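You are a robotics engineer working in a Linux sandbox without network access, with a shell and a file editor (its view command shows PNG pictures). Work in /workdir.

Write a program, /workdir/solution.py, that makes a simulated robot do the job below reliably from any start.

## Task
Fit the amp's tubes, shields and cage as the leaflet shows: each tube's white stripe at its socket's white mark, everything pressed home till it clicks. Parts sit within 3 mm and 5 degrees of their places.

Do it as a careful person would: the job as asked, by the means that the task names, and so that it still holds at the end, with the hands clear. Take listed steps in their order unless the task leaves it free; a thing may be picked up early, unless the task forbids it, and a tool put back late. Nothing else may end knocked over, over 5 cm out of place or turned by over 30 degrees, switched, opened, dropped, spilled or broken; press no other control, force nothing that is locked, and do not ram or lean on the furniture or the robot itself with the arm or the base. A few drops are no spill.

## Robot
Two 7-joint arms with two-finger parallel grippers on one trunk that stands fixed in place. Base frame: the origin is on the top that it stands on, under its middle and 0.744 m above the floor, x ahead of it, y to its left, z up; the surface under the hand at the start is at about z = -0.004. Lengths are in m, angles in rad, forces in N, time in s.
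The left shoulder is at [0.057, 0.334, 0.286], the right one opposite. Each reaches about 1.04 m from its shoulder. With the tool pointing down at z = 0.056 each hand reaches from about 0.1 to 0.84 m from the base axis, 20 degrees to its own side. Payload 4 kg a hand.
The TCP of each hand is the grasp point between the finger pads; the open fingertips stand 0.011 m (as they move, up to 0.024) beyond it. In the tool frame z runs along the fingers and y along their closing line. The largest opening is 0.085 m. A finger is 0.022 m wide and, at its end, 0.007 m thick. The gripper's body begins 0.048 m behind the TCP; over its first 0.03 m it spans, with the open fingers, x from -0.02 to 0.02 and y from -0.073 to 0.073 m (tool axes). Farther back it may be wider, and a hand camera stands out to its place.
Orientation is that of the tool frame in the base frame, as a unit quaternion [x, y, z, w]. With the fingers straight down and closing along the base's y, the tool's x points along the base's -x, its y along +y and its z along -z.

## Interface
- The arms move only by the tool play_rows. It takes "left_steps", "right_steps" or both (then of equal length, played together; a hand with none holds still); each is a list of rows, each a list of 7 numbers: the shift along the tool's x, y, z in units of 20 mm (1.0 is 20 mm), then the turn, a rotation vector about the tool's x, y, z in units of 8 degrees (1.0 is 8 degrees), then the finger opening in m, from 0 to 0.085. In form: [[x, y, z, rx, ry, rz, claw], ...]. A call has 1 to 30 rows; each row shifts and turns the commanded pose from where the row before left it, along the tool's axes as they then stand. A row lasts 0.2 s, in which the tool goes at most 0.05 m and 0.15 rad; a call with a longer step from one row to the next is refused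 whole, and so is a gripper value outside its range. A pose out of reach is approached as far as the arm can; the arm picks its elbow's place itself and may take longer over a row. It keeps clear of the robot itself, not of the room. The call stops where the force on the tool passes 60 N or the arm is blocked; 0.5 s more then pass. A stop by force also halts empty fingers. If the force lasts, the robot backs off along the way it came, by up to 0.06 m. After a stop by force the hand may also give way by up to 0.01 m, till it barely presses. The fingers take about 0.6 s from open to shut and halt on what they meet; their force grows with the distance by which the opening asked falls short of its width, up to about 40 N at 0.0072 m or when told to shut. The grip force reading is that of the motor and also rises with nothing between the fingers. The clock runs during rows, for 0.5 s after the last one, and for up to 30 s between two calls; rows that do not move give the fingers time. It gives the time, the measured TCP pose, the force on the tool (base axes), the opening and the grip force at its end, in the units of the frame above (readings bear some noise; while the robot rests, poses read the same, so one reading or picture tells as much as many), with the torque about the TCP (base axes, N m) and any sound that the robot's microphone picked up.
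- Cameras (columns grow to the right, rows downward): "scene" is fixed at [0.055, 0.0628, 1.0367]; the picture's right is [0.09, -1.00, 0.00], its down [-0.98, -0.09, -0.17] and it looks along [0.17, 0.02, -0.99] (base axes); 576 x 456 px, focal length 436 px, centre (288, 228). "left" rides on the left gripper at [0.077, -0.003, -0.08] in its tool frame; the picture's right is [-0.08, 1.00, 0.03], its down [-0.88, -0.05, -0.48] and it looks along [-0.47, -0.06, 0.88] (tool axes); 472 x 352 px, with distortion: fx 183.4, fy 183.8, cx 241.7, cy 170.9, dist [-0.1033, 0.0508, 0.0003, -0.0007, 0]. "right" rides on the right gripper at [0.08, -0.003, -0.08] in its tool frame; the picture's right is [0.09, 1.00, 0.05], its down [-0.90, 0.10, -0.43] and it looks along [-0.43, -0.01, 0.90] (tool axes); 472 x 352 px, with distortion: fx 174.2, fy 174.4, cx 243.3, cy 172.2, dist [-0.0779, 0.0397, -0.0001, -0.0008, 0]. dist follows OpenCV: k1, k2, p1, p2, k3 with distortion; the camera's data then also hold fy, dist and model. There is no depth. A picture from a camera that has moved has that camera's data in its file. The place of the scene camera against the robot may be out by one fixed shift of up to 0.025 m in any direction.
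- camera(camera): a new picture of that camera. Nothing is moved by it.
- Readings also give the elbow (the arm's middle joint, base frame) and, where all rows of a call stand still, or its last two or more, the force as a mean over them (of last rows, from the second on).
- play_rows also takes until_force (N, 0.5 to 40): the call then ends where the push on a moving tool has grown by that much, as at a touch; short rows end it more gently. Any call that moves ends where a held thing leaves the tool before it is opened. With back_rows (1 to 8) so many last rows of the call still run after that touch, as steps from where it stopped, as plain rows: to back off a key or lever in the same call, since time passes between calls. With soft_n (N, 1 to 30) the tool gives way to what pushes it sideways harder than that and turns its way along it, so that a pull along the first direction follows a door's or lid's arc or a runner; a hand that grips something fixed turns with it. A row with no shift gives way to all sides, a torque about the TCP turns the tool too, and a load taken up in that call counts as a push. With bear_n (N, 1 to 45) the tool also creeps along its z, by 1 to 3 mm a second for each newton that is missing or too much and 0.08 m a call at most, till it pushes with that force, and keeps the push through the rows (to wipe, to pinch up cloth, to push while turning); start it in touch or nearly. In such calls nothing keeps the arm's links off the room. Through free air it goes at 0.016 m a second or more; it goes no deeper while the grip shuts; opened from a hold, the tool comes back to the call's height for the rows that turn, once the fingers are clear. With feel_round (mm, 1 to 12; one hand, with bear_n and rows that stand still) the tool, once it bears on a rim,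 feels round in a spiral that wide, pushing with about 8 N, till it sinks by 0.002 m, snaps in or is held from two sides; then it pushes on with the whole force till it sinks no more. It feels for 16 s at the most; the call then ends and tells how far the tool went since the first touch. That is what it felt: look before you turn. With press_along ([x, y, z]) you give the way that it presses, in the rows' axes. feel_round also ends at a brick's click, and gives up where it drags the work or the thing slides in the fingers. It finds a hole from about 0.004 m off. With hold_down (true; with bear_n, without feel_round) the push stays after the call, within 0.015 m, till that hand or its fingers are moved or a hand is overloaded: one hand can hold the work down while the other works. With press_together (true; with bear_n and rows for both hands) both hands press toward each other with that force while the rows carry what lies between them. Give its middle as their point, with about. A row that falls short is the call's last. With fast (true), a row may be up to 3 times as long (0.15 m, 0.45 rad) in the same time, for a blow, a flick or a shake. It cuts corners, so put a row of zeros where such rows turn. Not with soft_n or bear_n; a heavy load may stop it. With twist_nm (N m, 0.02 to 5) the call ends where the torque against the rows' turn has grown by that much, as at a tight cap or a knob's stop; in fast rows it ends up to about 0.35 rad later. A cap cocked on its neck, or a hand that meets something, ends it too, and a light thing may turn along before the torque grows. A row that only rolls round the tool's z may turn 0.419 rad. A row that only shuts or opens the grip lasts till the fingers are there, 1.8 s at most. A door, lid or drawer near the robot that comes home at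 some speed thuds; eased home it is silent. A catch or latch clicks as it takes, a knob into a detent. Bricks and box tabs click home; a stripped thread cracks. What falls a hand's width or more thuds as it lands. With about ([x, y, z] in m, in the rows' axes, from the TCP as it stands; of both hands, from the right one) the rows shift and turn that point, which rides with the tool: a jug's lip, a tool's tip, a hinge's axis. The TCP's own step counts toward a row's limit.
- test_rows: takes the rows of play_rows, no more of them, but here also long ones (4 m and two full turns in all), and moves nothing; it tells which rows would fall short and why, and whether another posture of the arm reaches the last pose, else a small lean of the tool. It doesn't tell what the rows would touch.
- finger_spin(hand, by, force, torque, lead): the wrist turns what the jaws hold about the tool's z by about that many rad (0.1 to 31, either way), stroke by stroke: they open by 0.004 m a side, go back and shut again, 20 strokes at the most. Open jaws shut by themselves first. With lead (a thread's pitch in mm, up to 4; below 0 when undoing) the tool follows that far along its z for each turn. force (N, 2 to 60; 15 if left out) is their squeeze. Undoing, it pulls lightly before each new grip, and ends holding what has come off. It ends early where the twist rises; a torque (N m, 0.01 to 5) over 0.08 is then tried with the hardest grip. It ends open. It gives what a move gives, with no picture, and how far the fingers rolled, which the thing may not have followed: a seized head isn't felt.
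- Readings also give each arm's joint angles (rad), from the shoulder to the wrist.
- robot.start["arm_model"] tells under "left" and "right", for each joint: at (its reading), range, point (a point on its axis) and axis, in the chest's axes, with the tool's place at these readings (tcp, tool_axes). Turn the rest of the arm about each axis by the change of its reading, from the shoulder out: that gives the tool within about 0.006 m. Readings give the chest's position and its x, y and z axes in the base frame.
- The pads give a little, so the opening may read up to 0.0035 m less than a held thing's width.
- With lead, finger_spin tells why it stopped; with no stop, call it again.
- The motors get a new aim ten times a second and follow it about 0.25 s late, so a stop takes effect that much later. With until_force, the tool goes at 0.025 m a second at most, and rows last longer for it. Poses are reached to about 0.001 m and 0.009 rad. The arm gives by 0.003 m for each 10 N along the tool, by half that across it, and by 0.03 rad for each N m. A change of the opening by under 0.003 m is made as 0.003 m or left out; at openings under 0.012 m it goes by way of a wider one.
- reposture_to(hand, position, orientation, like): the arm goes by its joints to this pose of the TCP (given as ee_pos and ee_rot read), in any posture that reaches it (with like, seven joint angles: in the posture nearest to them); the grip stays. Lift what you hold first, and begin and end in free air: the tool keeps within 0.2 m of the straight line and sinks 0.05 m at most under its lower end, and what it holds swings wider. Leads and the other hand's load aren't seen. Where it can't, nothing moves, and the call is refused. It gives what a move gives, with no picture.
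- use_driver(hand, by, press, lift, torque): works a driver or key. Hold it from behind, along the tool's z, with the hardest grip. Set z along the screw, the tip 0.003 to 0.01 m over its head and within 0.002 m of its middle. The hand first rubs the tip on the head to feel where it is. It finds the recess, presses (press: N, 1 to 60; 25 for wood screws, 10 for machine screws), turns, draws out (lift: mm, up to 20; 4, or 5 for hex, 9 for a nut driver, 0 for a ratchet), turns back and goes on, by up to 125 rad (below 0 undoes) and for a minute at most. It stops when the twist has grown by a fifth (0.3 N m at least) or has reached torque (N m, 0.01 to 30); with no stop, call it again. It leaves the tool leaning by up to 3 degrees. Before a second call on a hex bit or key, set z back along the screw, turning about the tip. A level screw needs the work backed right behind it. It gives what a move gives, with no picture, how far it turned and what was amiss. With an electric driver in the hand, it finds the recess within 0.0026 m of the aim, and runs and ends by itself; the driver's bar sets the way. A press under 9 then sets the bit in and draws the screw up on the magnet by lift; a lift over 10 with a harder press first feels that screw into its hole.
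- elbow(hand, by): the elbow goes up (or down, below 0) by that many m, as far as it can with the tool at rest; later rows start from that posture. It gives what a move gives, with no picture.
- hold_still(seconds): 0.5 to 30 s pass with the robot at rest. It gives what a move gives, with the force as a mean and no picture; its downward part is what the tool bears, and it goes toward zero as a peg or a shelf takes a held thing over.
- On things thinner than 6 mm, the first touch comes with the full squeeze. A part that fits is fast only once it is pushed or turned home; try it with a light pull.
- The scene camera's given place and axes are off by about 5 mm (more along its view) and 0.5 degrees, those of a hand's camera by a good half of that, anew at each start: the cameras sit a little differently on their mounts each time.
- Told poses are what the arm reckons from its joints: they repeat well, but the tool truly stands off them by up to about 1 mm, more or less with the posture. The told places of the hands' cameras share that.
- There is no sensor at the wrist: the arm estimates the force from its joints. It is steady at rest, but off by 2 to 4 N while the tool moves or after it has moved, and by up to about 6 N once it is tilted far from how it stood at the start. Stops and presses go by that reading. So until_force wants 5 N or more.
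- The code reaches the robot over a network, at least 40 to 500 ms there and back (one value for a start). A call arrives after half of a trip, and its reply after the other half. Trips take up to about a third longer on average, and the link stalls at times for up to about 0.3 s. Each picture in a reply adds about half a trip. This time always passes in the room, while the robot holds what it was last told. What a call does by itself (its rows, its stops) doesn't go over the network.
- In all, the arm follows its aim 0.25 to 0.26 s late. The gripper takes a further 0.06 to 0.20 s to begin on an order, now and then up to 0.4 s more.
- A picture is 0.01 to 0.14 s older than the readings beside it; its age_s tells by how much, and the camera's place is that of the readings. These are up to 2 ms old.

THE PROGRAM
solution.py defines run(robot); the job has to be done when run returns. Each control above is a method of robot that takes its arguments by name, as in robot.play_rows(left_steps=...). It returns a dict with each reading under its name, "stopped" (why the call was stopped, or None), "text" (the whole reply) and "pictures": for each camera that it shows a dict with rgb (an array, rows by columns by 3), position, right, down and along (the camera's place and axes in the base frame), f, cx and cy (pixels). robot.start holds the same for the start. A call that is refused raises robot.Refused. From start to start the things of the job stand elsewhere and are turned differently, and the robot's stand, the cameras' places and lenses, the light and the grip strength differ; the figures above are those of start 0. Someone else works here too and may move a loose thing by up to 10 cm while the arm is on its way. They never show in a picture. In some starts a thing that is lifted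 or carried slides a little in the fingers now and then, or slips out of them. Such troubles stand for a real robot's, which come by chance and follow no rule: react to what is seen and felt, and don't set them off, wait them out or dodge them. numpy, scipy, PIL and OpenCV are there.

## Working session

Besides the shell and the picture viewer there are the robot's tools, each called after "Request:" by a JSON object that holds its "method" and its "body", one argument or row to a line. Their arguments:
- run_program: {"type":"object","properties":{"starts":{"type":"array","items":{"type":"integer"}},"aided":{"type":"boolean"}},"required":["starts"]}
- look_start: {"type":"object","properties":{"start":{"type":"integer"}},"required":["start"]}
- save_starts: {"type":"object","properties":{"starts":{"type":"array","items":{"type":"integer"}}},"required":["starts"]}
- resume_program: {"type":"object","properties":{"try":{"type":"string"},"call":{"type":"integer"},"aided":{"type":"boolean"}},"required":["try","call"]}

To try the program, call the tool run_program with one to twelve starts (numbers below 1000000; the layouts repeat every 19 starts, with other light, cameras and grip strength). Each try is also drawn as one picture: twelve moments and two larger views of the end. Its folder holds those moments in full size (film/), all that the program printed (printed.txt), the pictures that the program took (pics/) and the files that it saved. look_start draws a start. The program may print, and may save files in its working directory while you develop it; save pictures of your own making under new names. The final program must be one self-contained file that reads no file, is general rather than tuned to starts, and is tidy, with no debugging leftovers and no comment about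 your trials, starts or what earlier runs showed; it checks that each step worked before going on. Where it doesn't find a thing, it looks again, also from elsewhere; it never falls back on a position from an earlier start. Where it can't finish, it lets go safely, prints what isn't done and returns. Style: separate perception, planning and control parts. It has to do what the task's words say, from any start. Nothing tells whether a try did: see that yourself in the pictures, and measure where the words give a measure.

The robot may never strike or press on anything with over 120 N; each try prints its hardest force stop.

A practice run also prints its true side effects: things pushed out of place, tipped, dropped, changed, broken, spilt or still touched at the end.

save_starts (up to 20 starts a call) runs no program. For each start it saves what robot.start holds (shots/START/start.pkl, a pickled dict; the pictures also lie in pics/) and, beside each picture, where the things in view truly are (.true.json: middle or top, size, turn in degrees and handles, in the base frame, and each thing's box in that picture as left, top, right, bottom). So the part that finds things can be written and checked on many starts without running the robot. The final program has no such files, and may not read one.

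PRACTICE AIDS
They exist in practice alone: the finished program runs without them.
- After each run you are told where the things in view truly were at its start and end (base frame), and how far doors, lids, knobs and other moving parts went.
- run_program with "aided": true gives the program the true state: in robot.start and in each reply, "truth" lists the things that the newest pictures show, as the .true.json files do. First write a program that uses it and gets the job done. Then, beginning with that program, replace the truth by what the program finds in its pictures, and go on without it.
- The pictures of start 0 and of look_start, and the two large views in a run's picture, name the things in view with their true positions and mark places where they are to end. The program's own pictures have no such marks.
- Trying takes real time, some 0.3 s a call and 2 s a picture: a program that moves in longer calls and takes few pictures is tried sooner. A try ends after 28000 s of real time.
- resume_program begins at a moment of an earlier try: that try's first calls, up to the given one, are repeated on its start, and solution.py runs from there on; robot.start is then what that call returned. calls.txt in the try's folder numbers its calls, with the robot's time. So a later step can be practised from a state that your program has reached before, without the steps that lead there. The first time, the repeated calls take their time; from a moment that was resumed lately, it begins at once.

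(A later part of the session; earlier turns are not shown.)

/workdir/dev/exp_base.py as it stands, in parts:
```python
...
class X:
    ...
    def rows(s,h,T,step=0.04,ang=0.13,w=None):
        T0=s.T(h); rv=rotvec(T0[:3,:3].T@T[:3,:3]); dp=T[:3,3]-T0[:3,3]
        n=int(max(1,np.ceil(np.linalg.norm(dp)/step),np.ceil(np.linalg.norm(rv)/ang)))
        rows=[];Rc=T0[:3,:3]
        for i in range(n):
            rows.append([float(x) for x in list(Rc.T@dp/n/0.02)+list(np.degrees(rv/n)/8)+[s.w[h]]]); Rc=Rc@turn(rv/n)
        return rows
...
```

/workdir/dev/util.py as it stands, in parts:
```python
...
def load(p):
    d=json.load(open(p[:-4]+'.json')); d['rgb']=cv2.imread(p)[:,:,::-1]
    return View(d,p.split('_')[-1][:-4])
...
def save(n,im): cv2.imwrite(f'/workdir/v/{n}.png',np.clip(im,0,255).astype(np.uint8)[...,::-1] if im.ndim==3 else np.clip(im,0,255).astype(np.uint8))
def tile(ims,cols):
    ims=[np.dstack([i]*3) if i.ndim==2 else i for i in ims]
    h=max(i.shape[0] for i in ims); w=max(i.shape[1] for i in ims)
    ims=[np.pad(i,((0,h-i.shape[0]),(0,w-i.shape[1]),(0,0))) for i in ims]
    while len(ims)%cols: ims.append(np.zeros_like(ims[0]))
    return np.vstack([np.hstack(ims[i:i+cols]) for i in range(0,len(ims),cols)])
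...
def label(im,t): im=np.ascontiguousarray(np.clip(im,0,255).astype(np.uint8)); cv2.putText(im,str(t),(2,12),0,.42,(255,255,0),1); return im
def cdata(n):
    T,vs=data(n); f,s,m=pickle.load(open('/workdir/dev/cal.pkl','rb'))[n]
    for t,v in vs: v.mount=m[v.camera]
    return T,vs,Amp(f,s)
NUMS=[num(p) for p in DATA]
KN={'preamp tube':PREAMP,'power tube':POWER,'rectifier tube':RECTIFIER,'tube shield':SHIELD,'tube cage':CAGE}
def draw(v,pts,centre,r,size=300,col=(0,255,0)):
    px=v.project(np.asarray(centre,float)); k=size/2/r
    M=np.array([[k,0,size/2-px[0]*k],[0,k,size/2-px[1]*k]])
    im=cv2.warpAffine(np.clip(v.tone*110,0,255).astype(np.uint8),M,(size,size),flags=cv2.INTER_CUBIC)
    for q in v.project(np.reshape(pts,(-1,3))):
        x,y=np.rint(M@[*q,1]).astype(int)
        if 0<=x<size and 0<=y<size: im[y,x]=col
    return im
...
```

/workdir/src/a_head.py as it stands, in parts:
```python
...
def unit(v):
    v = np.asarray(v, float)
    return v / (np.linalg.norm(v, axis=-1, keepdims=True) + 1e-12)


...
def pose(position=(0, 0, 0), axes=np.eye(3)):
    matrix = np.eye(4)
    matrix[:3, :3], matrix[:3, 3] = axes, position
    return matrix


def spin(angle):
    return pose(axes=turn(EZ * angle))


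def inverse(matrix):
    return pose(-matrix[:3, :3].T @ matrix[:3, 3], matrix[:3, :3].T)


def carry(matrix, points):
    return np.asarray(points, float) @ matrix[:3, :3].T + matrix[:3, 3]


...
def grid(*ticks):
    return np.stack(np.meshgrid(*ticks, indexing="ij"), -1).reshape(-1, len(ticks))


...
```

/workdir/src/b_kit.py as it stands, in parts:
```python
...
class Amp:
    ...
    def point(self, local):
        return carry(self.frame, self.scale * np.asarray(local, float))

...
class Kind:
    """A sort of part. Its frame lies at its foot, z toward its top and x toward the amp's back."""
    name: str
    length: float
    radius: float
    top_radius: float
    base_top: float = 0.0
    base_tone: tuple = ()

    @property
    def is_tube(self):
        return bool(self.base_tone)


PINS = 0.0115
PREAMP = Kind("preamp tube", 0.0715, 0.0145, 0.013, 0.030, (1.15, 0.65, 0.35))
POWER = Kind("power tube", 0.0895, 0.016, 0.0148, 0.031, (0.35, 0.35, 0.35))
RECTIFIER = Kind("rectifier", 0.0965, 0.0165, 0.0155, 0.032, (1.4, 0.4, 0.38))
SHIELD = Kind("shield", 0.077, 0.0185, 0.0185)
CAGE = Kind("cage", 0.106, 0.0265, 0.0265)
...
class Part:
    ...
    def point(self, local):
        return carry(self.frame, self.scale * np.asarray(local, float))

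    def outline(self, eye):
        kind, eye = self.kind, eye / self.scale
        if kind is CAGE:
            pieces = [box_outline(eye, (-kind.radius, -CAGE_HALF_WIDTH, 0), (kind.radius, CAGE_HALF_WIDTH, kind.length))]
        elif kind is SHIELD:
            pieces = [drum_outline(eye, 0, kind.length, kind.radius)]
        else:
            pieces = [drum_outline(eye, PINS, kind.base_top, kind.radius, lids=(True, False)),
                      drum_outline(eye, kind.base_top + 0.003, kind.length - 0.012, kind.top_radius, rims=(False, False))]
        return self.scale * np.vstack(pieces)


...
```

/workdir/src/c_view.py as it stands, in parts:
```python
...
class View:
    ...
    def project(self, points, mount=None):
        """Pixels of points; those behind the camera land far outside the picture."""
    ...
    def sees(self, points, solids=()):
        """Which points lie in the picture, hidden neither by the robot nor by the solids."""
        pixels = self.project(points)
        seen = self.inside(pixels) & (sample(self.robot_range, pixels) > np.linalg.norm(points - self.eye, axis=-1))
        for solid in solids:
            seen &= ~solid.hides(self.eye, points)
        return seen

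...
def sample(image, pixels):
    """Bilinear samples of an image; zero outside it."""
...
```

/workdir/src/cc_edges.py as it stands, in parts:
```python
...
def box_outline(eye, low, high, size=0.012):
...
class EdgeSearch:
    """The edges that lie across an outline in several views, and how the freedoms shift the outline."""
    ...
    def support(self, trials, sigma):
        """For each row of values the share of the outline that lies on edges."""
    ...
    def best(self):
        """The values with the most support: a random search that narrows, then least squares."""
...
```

View /workdir/v/a.png

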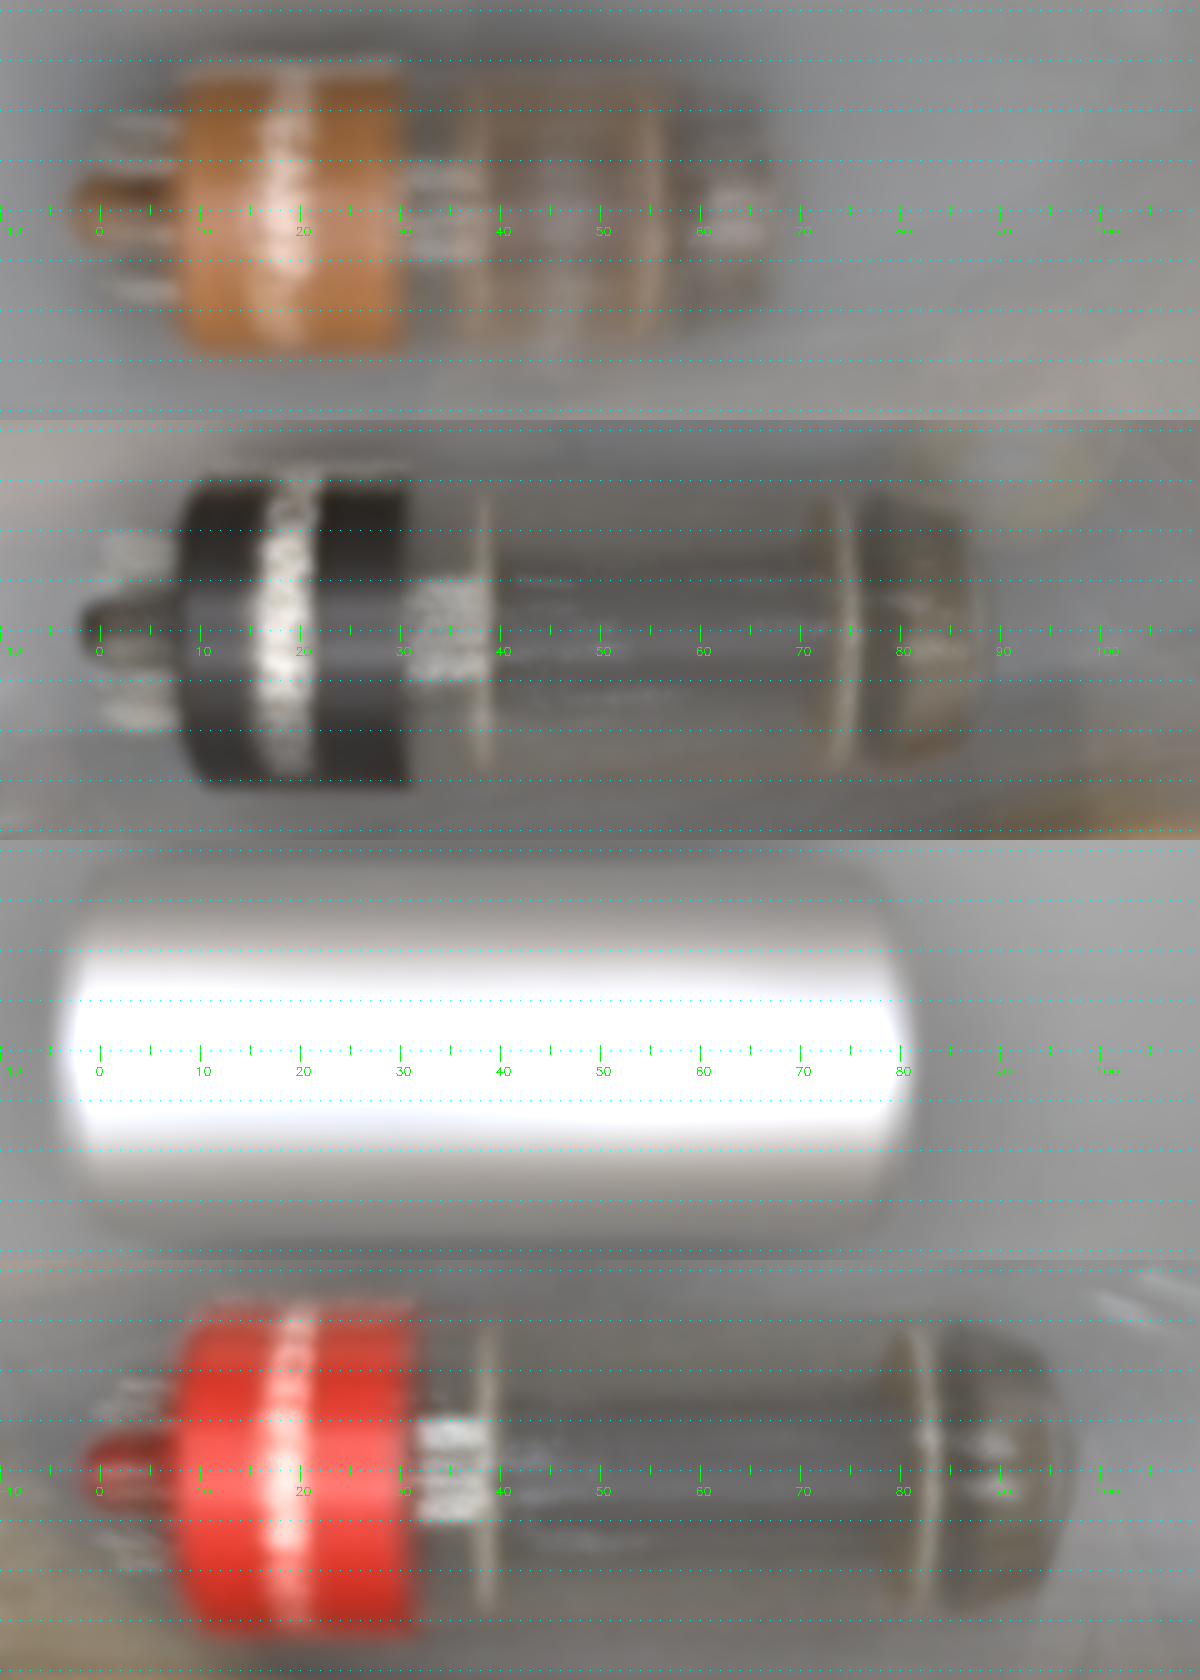

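```bash
cd /workdir && python3 - <<'E'
s=open('src/b_kit.py').read()
s=s.replace("    base_top: float = 0.0\n","").replace("kind.base_top","BASE_TOP")
s=s.replace("PINS = 0.0115","PINS, BASE_TOP = 0.012, 0.033")
s=s.replace("0.0145, 0.013, 0.030,","0.0142, 0.0132,").replace("0.016, 0.0148, 0.031,","0.0155, 0.0145,").replace("0.0165, 0.0155, 0.032,","0.016, 0.0151,")
open('src/b_kit.py','w').write(s)
E
cd dev; python3 t_fit.py > fit.txt; for k in preamp power rectifier shield cage; do grep $k fit.txt | tr -d '[]' | awk '{n++;a+=$5;x+=$6;y+=$7;z+=$8;xx+=$6^2;yy+=$7^2;zz+=$8^2}END{print n,a/n,x/n,y/n,z/n,sqrt(xx/n),sqrt(yy/n),sqrt(zz/n)}'; done
cat > m9.py <<'E'
from util import *
F=pickle.load(open('fits.pkl','rb')); ims=[]; rows={}
for n in sorted({k[0] for k in F}):
    T,vs,amp=cdata(n)
    for (m,name,i),f in F.items():
        if m!=n: continue
        p=Part(KN[name],amp.scale,f)
        if p.kind.is_tube:
            c=[];g=[]
            for t,v in vs:
                if t!='survey': continue
                pts=p.point(grid([.012],[-.007,0,.007],[.015,.028,.03])); q=p.point(grid([0],[-.003,0,.003],np.linspace(.044,p.kind.length-.018,4)))
                if v.sees(pts).all() and unit(v.eye-p.middle)[2]>.8: c.append(np.median(sample(v.tone,v.project(pts)),0)); g.append(np.median(sample(v.tone,v.project(q)),0))
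            rows.setdefault(name,[]).append(np.median(c,0)); rows.setdefault('glass '+name,[]).append(np.median(g,0))
        if p.kind is CAGE:
            v=[v for t,v in vs if t==name+'0'][0]
            pts=p.point(grid([.0265],np.arange(-.07,.07,.0005),np.arange(-.01,.116,.0005))).reshape(280,-1,3)
            ims.append(label(sample(v.tone,v.project(pts))*250,n))
    h=T['tube holder'][0]; pts=carry(pose(h['centre'])@spin(np.radians(h['yaw'])),grid([-.018,.018],[-.05,0,.05],[.011]))
    rows.setdefault('wood',[]).append(np.median([np.median(sample(v.tone,v.project(pts)),0) for t,v in vs if t=='survey' and v.sees(pts).all() and unit(v.eye-pts[0])[2]>.8],0))
for k,c in rows.items():
    c=np.array(c); print(k); print(np.sort(np.c_[c.mean(1),np.log(c[:,0]/c[:,1]),np.log(c[:,1]/c[:,2])],0)[[0,1,len(c)//2,-2,-1]].T.round(2))
save('a',tile(ims[:15],5))
E
python3 m9.py
```

```text
35 0.659429 0.62 -0.0885714 -0.0628571 0.850378 0.660087 0.504268
12 0.670833 0.633333 -0.075 -0.208333 0.819553 0.48734 0.600694
10 0.659 0.57 0.23 -0.09 0.876926 0.756968 0.514782
35 0.567429 -0.502857 -0.00285714 -0.137143 0.707914 0.478987 1.07783
18 0.742778 -0.577778 -0.105556 -0.122222 0.834 0.456435 0.662487
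preamp tube
[[0.51 0.55 0.84 1.1  1.14]
 [0.02 0.26 0.44 0.56 0.58]
 [0.1  0.19 0.54 1.   1.15]]
glass preamp tube
[[ 0.41  0.43  0.62  0.97  1.06]
 [-0.01 -0.01  0.03  0.1   0.37]
 [-0.07 -0.04  0.04  0.09  0.57]]
power tube
[[ 0.26  0.35  0.38  0.42  0.46]
 [ 0.01  0.02  0.05  0.1   0.12]
 [-0.07 -0.04  0.03  0.14  0.19]]
glass power tube
[[ 0.39  0.49  0.57  0.64  0.69]
 [-0.02  0.    0.04  0.06  0.09]
 [-0.02  0.    0.04  0.11  0.12]]
wood
[[0.72 0.82 1.02 1.26 1.26]
 [0.2  0.21 0.28 0.36 0.36]
 [0.13 0.21 0.35 0.54 0.73]]
rectifier tube
[[ 0.62  0.73  0.78  0.82  0.9 ]
 [ 1.01  1.04  1.21  1.43  1.49]
 [-0.33 -0.06  0.09  0.55  1.22]]
glass rectifier tube
[[ 0.5   0.54  0.6   0.69  0.86]
 [-0.    0.01  0.04  0.05  0.06]
 [-0.03 -0.02  0.03  0.07  0.15]]
```

View /workdir/v/a.png

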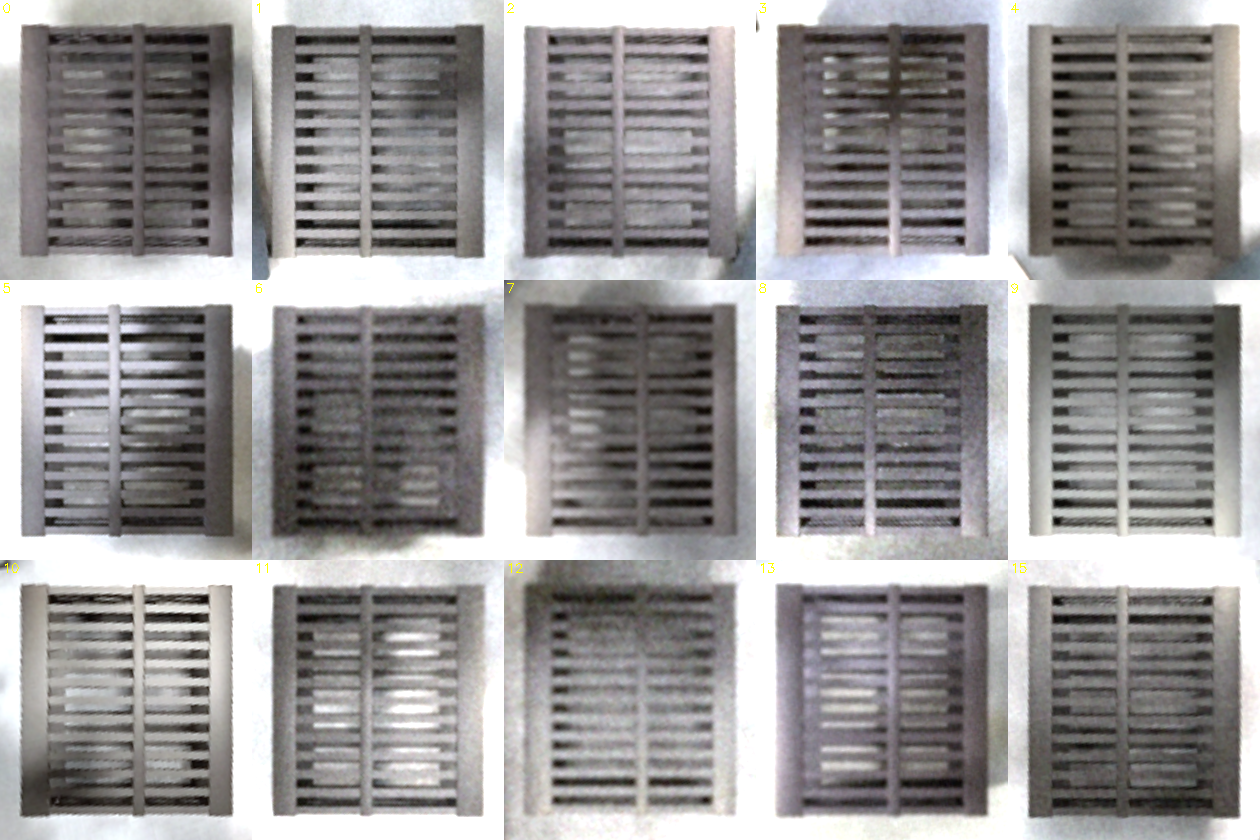

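```bash
cd /workdir/dev && cat > m10.py <<'E'
from util import *
def boxfit(name,low,high,getframe,tags,nums,free=(0,1,2,3,4,5)):
    res=[]
    for n in nums:
        T,vs,amp=cdata(n); V=[v for t,v in vs if t in tags]
        A=getframe(T,amp); lo,hi=np.array(low,float),np.array(high,float)
        S=A@np.diag([amp.scale]*3+[1])
        fr=[]
        for k in free:
            ax=k%3; G=np.zeros((4,4)); fixed=(hi if k<3 else lo)[ax]; G[ax,ax]=.006/(hi-lo)[ax]; G[ax,3]=-G[ax,ax]*fixed; fr.append(S@G@np.linalg.inv(S))
        for share in (1,.5,.25):
            es=EdgeSearch(lambda e:box_outline(e,lo*amp.scale,hi*amp.scale),A,np.multiply(fr,share),V,())
            val=es.best(); M=np.linalg.inv(S)@expm(np.tensordot(val*share,fr,1))@S; lo,hi=carry(M,lo),carry(M,hi)
        res.append([*lo,*hi,es.support(val[None],.7)[0]/1e3])
    print(name,np.median(res,0)*1e3,'\n  ',np.std(res,0)*1e3)
N=NUMS[:10]
boxfit('chassis',(-.05,-.15,0.005),(.12,.15,.063),lambda T,a:a.frame,('cal','survey'),N)
boxfit('plate',(-.023,-.12,.063),(.023,-.01,.066),lambda T,a:a.frame,('cal',),N,(0,1,3,4,5))
H=lambda T,a:pose([*T['tube holder'][0]['centre'][:2],a.bench])@spin(np.radians(T['tube holder'][0]['yaw']))
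boxfit('holder',(-.024,-.12,.004),(.024,.12,.022),H,('survey','preamp tube0','power tube0','rectifier tube0'),N)
boxfit('pad',(-.03,-.12,0),(.03,.12,.005),H,('survey','preamp tube0','power tube0','rectifier tube0'),N,(0,1,3,4,5))
ims=[]
for n in (3,10,17):
    T,vs,amp=cdata(n); V=[v for t,v in vs if t in ('cal','survey')]
    V=[v for v in V if v.sees(amp.point(grid([.02,.1],[-.1,.1],[.12]))).all()] or V
    for v in (V[0],V[-1]):
        e=carry(inverse(amp.frame),v.eye)/amp.scale
        pts=np.vstack([box_outline(e,a,b,.004) for a,b in (((-.05,-.15,.005),(.12,.15,.063)),((.035,-.13,.063),(.11,-.02,.129)),((.04,.04,.063),(.105,.12,.115)))])
        ims.append(draw(v,amp.point(pts),amp.point([.04,0,.08]),v.focal[0]*.2/np.linalg.norm(v.eye-amp.point([.04,0,.08])),500))
save('a',tile(ims,3))
for n in NUMS:
    T,vs,amp=cdata(n); L=T['leaflet'][0]; print(n,L['size'],L['centre'],L['yaw'],T['amp chassis'][0]['yaw'],carry(inverse(amp.frame),L['centre']).round(3),(np.array(T['tube holder'][0]['size'])/amp.scale).round(3))
E
python3 m10.py
```

```text
chassis [ -49.7299 -149.5671    9.1552  119.4231  149.476    61.7913    0.5865] 
   [0.1147 0.3472 0.6599 0.4267 0.2072 0.2124 0.0385]
plate [ -23.0265 -119.0178   63.       22.6588  -11.0085   67.063     0.7   ] 
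   [0.2517 0.6396 0.     0.4496 0.3922 1.2013 0.0326]
holder [ -24.235  -118.2617    4.3055   24.3003  118.4968   21.8404    0.6809] 
   [0.646  0.4498 0.5717 0.559  0.5732 0.3606 0.0338]
pad [ -29.92   -120.039    -0.       30.2153  120.4057    1.4628    0.5889] 
   [0.6974 0.6827 0.     0.6954 1.0363 0.9029 0.0383]
0 [0.412, 0.189, 0.26] [0.619, 0.025, 0.126] -90.0 -90.0 [0.251 0.011 0.129] [0.06  0.24  0.022]
1 [0.389, 0.179, 0.246] [0.569, -0.163, 0.119] -97.0 -96.0 [ 0.241 -0.048  0.123] [0.06  0.241 0.022]
2 [0.397, 0.182, 0.251] [0.64, 0.05, 0.117] -96.0 -96.0 [ 0.278 -0.001  0.125] [0.06  0.24  0.022]
3 [0.4, 0.183, 0.252] [0.611, -0.088, 0.121] -98.0 -101.0 [0.262 0.024 0.126] [0.06  0.24  0.022]
4 [0.418, 0.192, 0.264] [0.554, -0.071, 0.129] -95.0 -95.0 [ 0.236 -0.018  0.132] [0.06  0.24  0.022]
5 [0.409, 0.188, 0.258] [0.594, 0.017, 0.123] -94.0 -92.0 [0.261 0.017 0.129] [0.06  0.24  0.022]
6 [0.407, 0.187, 0.257] [0.597, -0.017, 0.127] -86.0 -86.0 [ 0.275 -0.006  0.128] [0.06  0.241 0.022]
7 [0.439, 0.201, 0.278] [0.6, -0.039, 0.13] -93.0 -93.0 [ 0.279 -0.001  0.139] [0.06  0.24  0.022]
8 [0.424, 0.195, 0.268] [0.602, 0.021, 0.132] -88.0 -101.0 [0.262 0.048 0.134] [0.06  0.24  0.022]
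9 [0.407, 0.187, 0.257] [0.617, -0.014, 0.126] -96.0 -96.0 [0.275 0.01  0.128] [0.06  0.24  0.022]
10 [0.42, 0.193, 0.265] [0.534, -0.057, 0.127] -85.0 -88.0 [ 0.248 -0.058  0.133] [0.06  0.241 0.022]
11 [0.437, 0.2, 0.276] [0.614, 0.014, 0.132] -88.0 -88.0 [0.279 0.    0.138] [0.06  0.24  0.022]
12 [0.425, 0.195, 0.269] [0.579, -0.015, 0.128] -88.0 -85.0 [ 0.258 -0.079  0.134] [0.061 0.24  0.022]
13 [0.401, 0.184, 0.254] [0.548, 0.245, 0.119] -87.0 -85.0 [0.252 0.132 0.127] [0.06  0.24  0.022]
14 [0.389, 0.179, 0.246] [0.594, 0.025, 0.121] -88.0 -86.0 [0.256 0.058 0.123] [0.061 0.24  0.022]
15 [0.445, 0.204, 0.281] [0.595, 0.054, 0.137] -86.0 -86.0 [0.278 0.    0.14 ] [0.06  0.241 0.022]
16 [0.42, 0.193, 0.265] [0.58, 0.051, 0.125] -91.0 -90.0 [ 0.237 -0.046  0.133] [0.06  0.24  0.022]
17 [0.428, 0.196, 0.271] [0.577, -0.008, 0.129] -88.0 -95.0 [0.258 0.032 0.135] [0.06  0.24  0.022]
18 [0.389, 0.178, 0.246] [0.624, 0.028, 0.115] -89.0 -88.0 [0.29  0.007 0.123] [0.06  0.24  0.022]
20 [0.389, 0.179, 0.246] [0.569, -0.163, 0.119] -97.0 -96.0 [ 0.241 -0.048  0.123] [0.06  0.24  0.022]
22 [0.4, 0.183, 0.252] [0.611, -0.088, 0.121] -98.0 -101.0 [0.261 0.024 0.126] [0.06  0.24  0.022]
28 [0.407, 0.187, 0.257] [0.617, -0.014, 0.126] -96.0 -96.0 [0.276 0.01  0.128] [0.06  0.239 0.022]
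```

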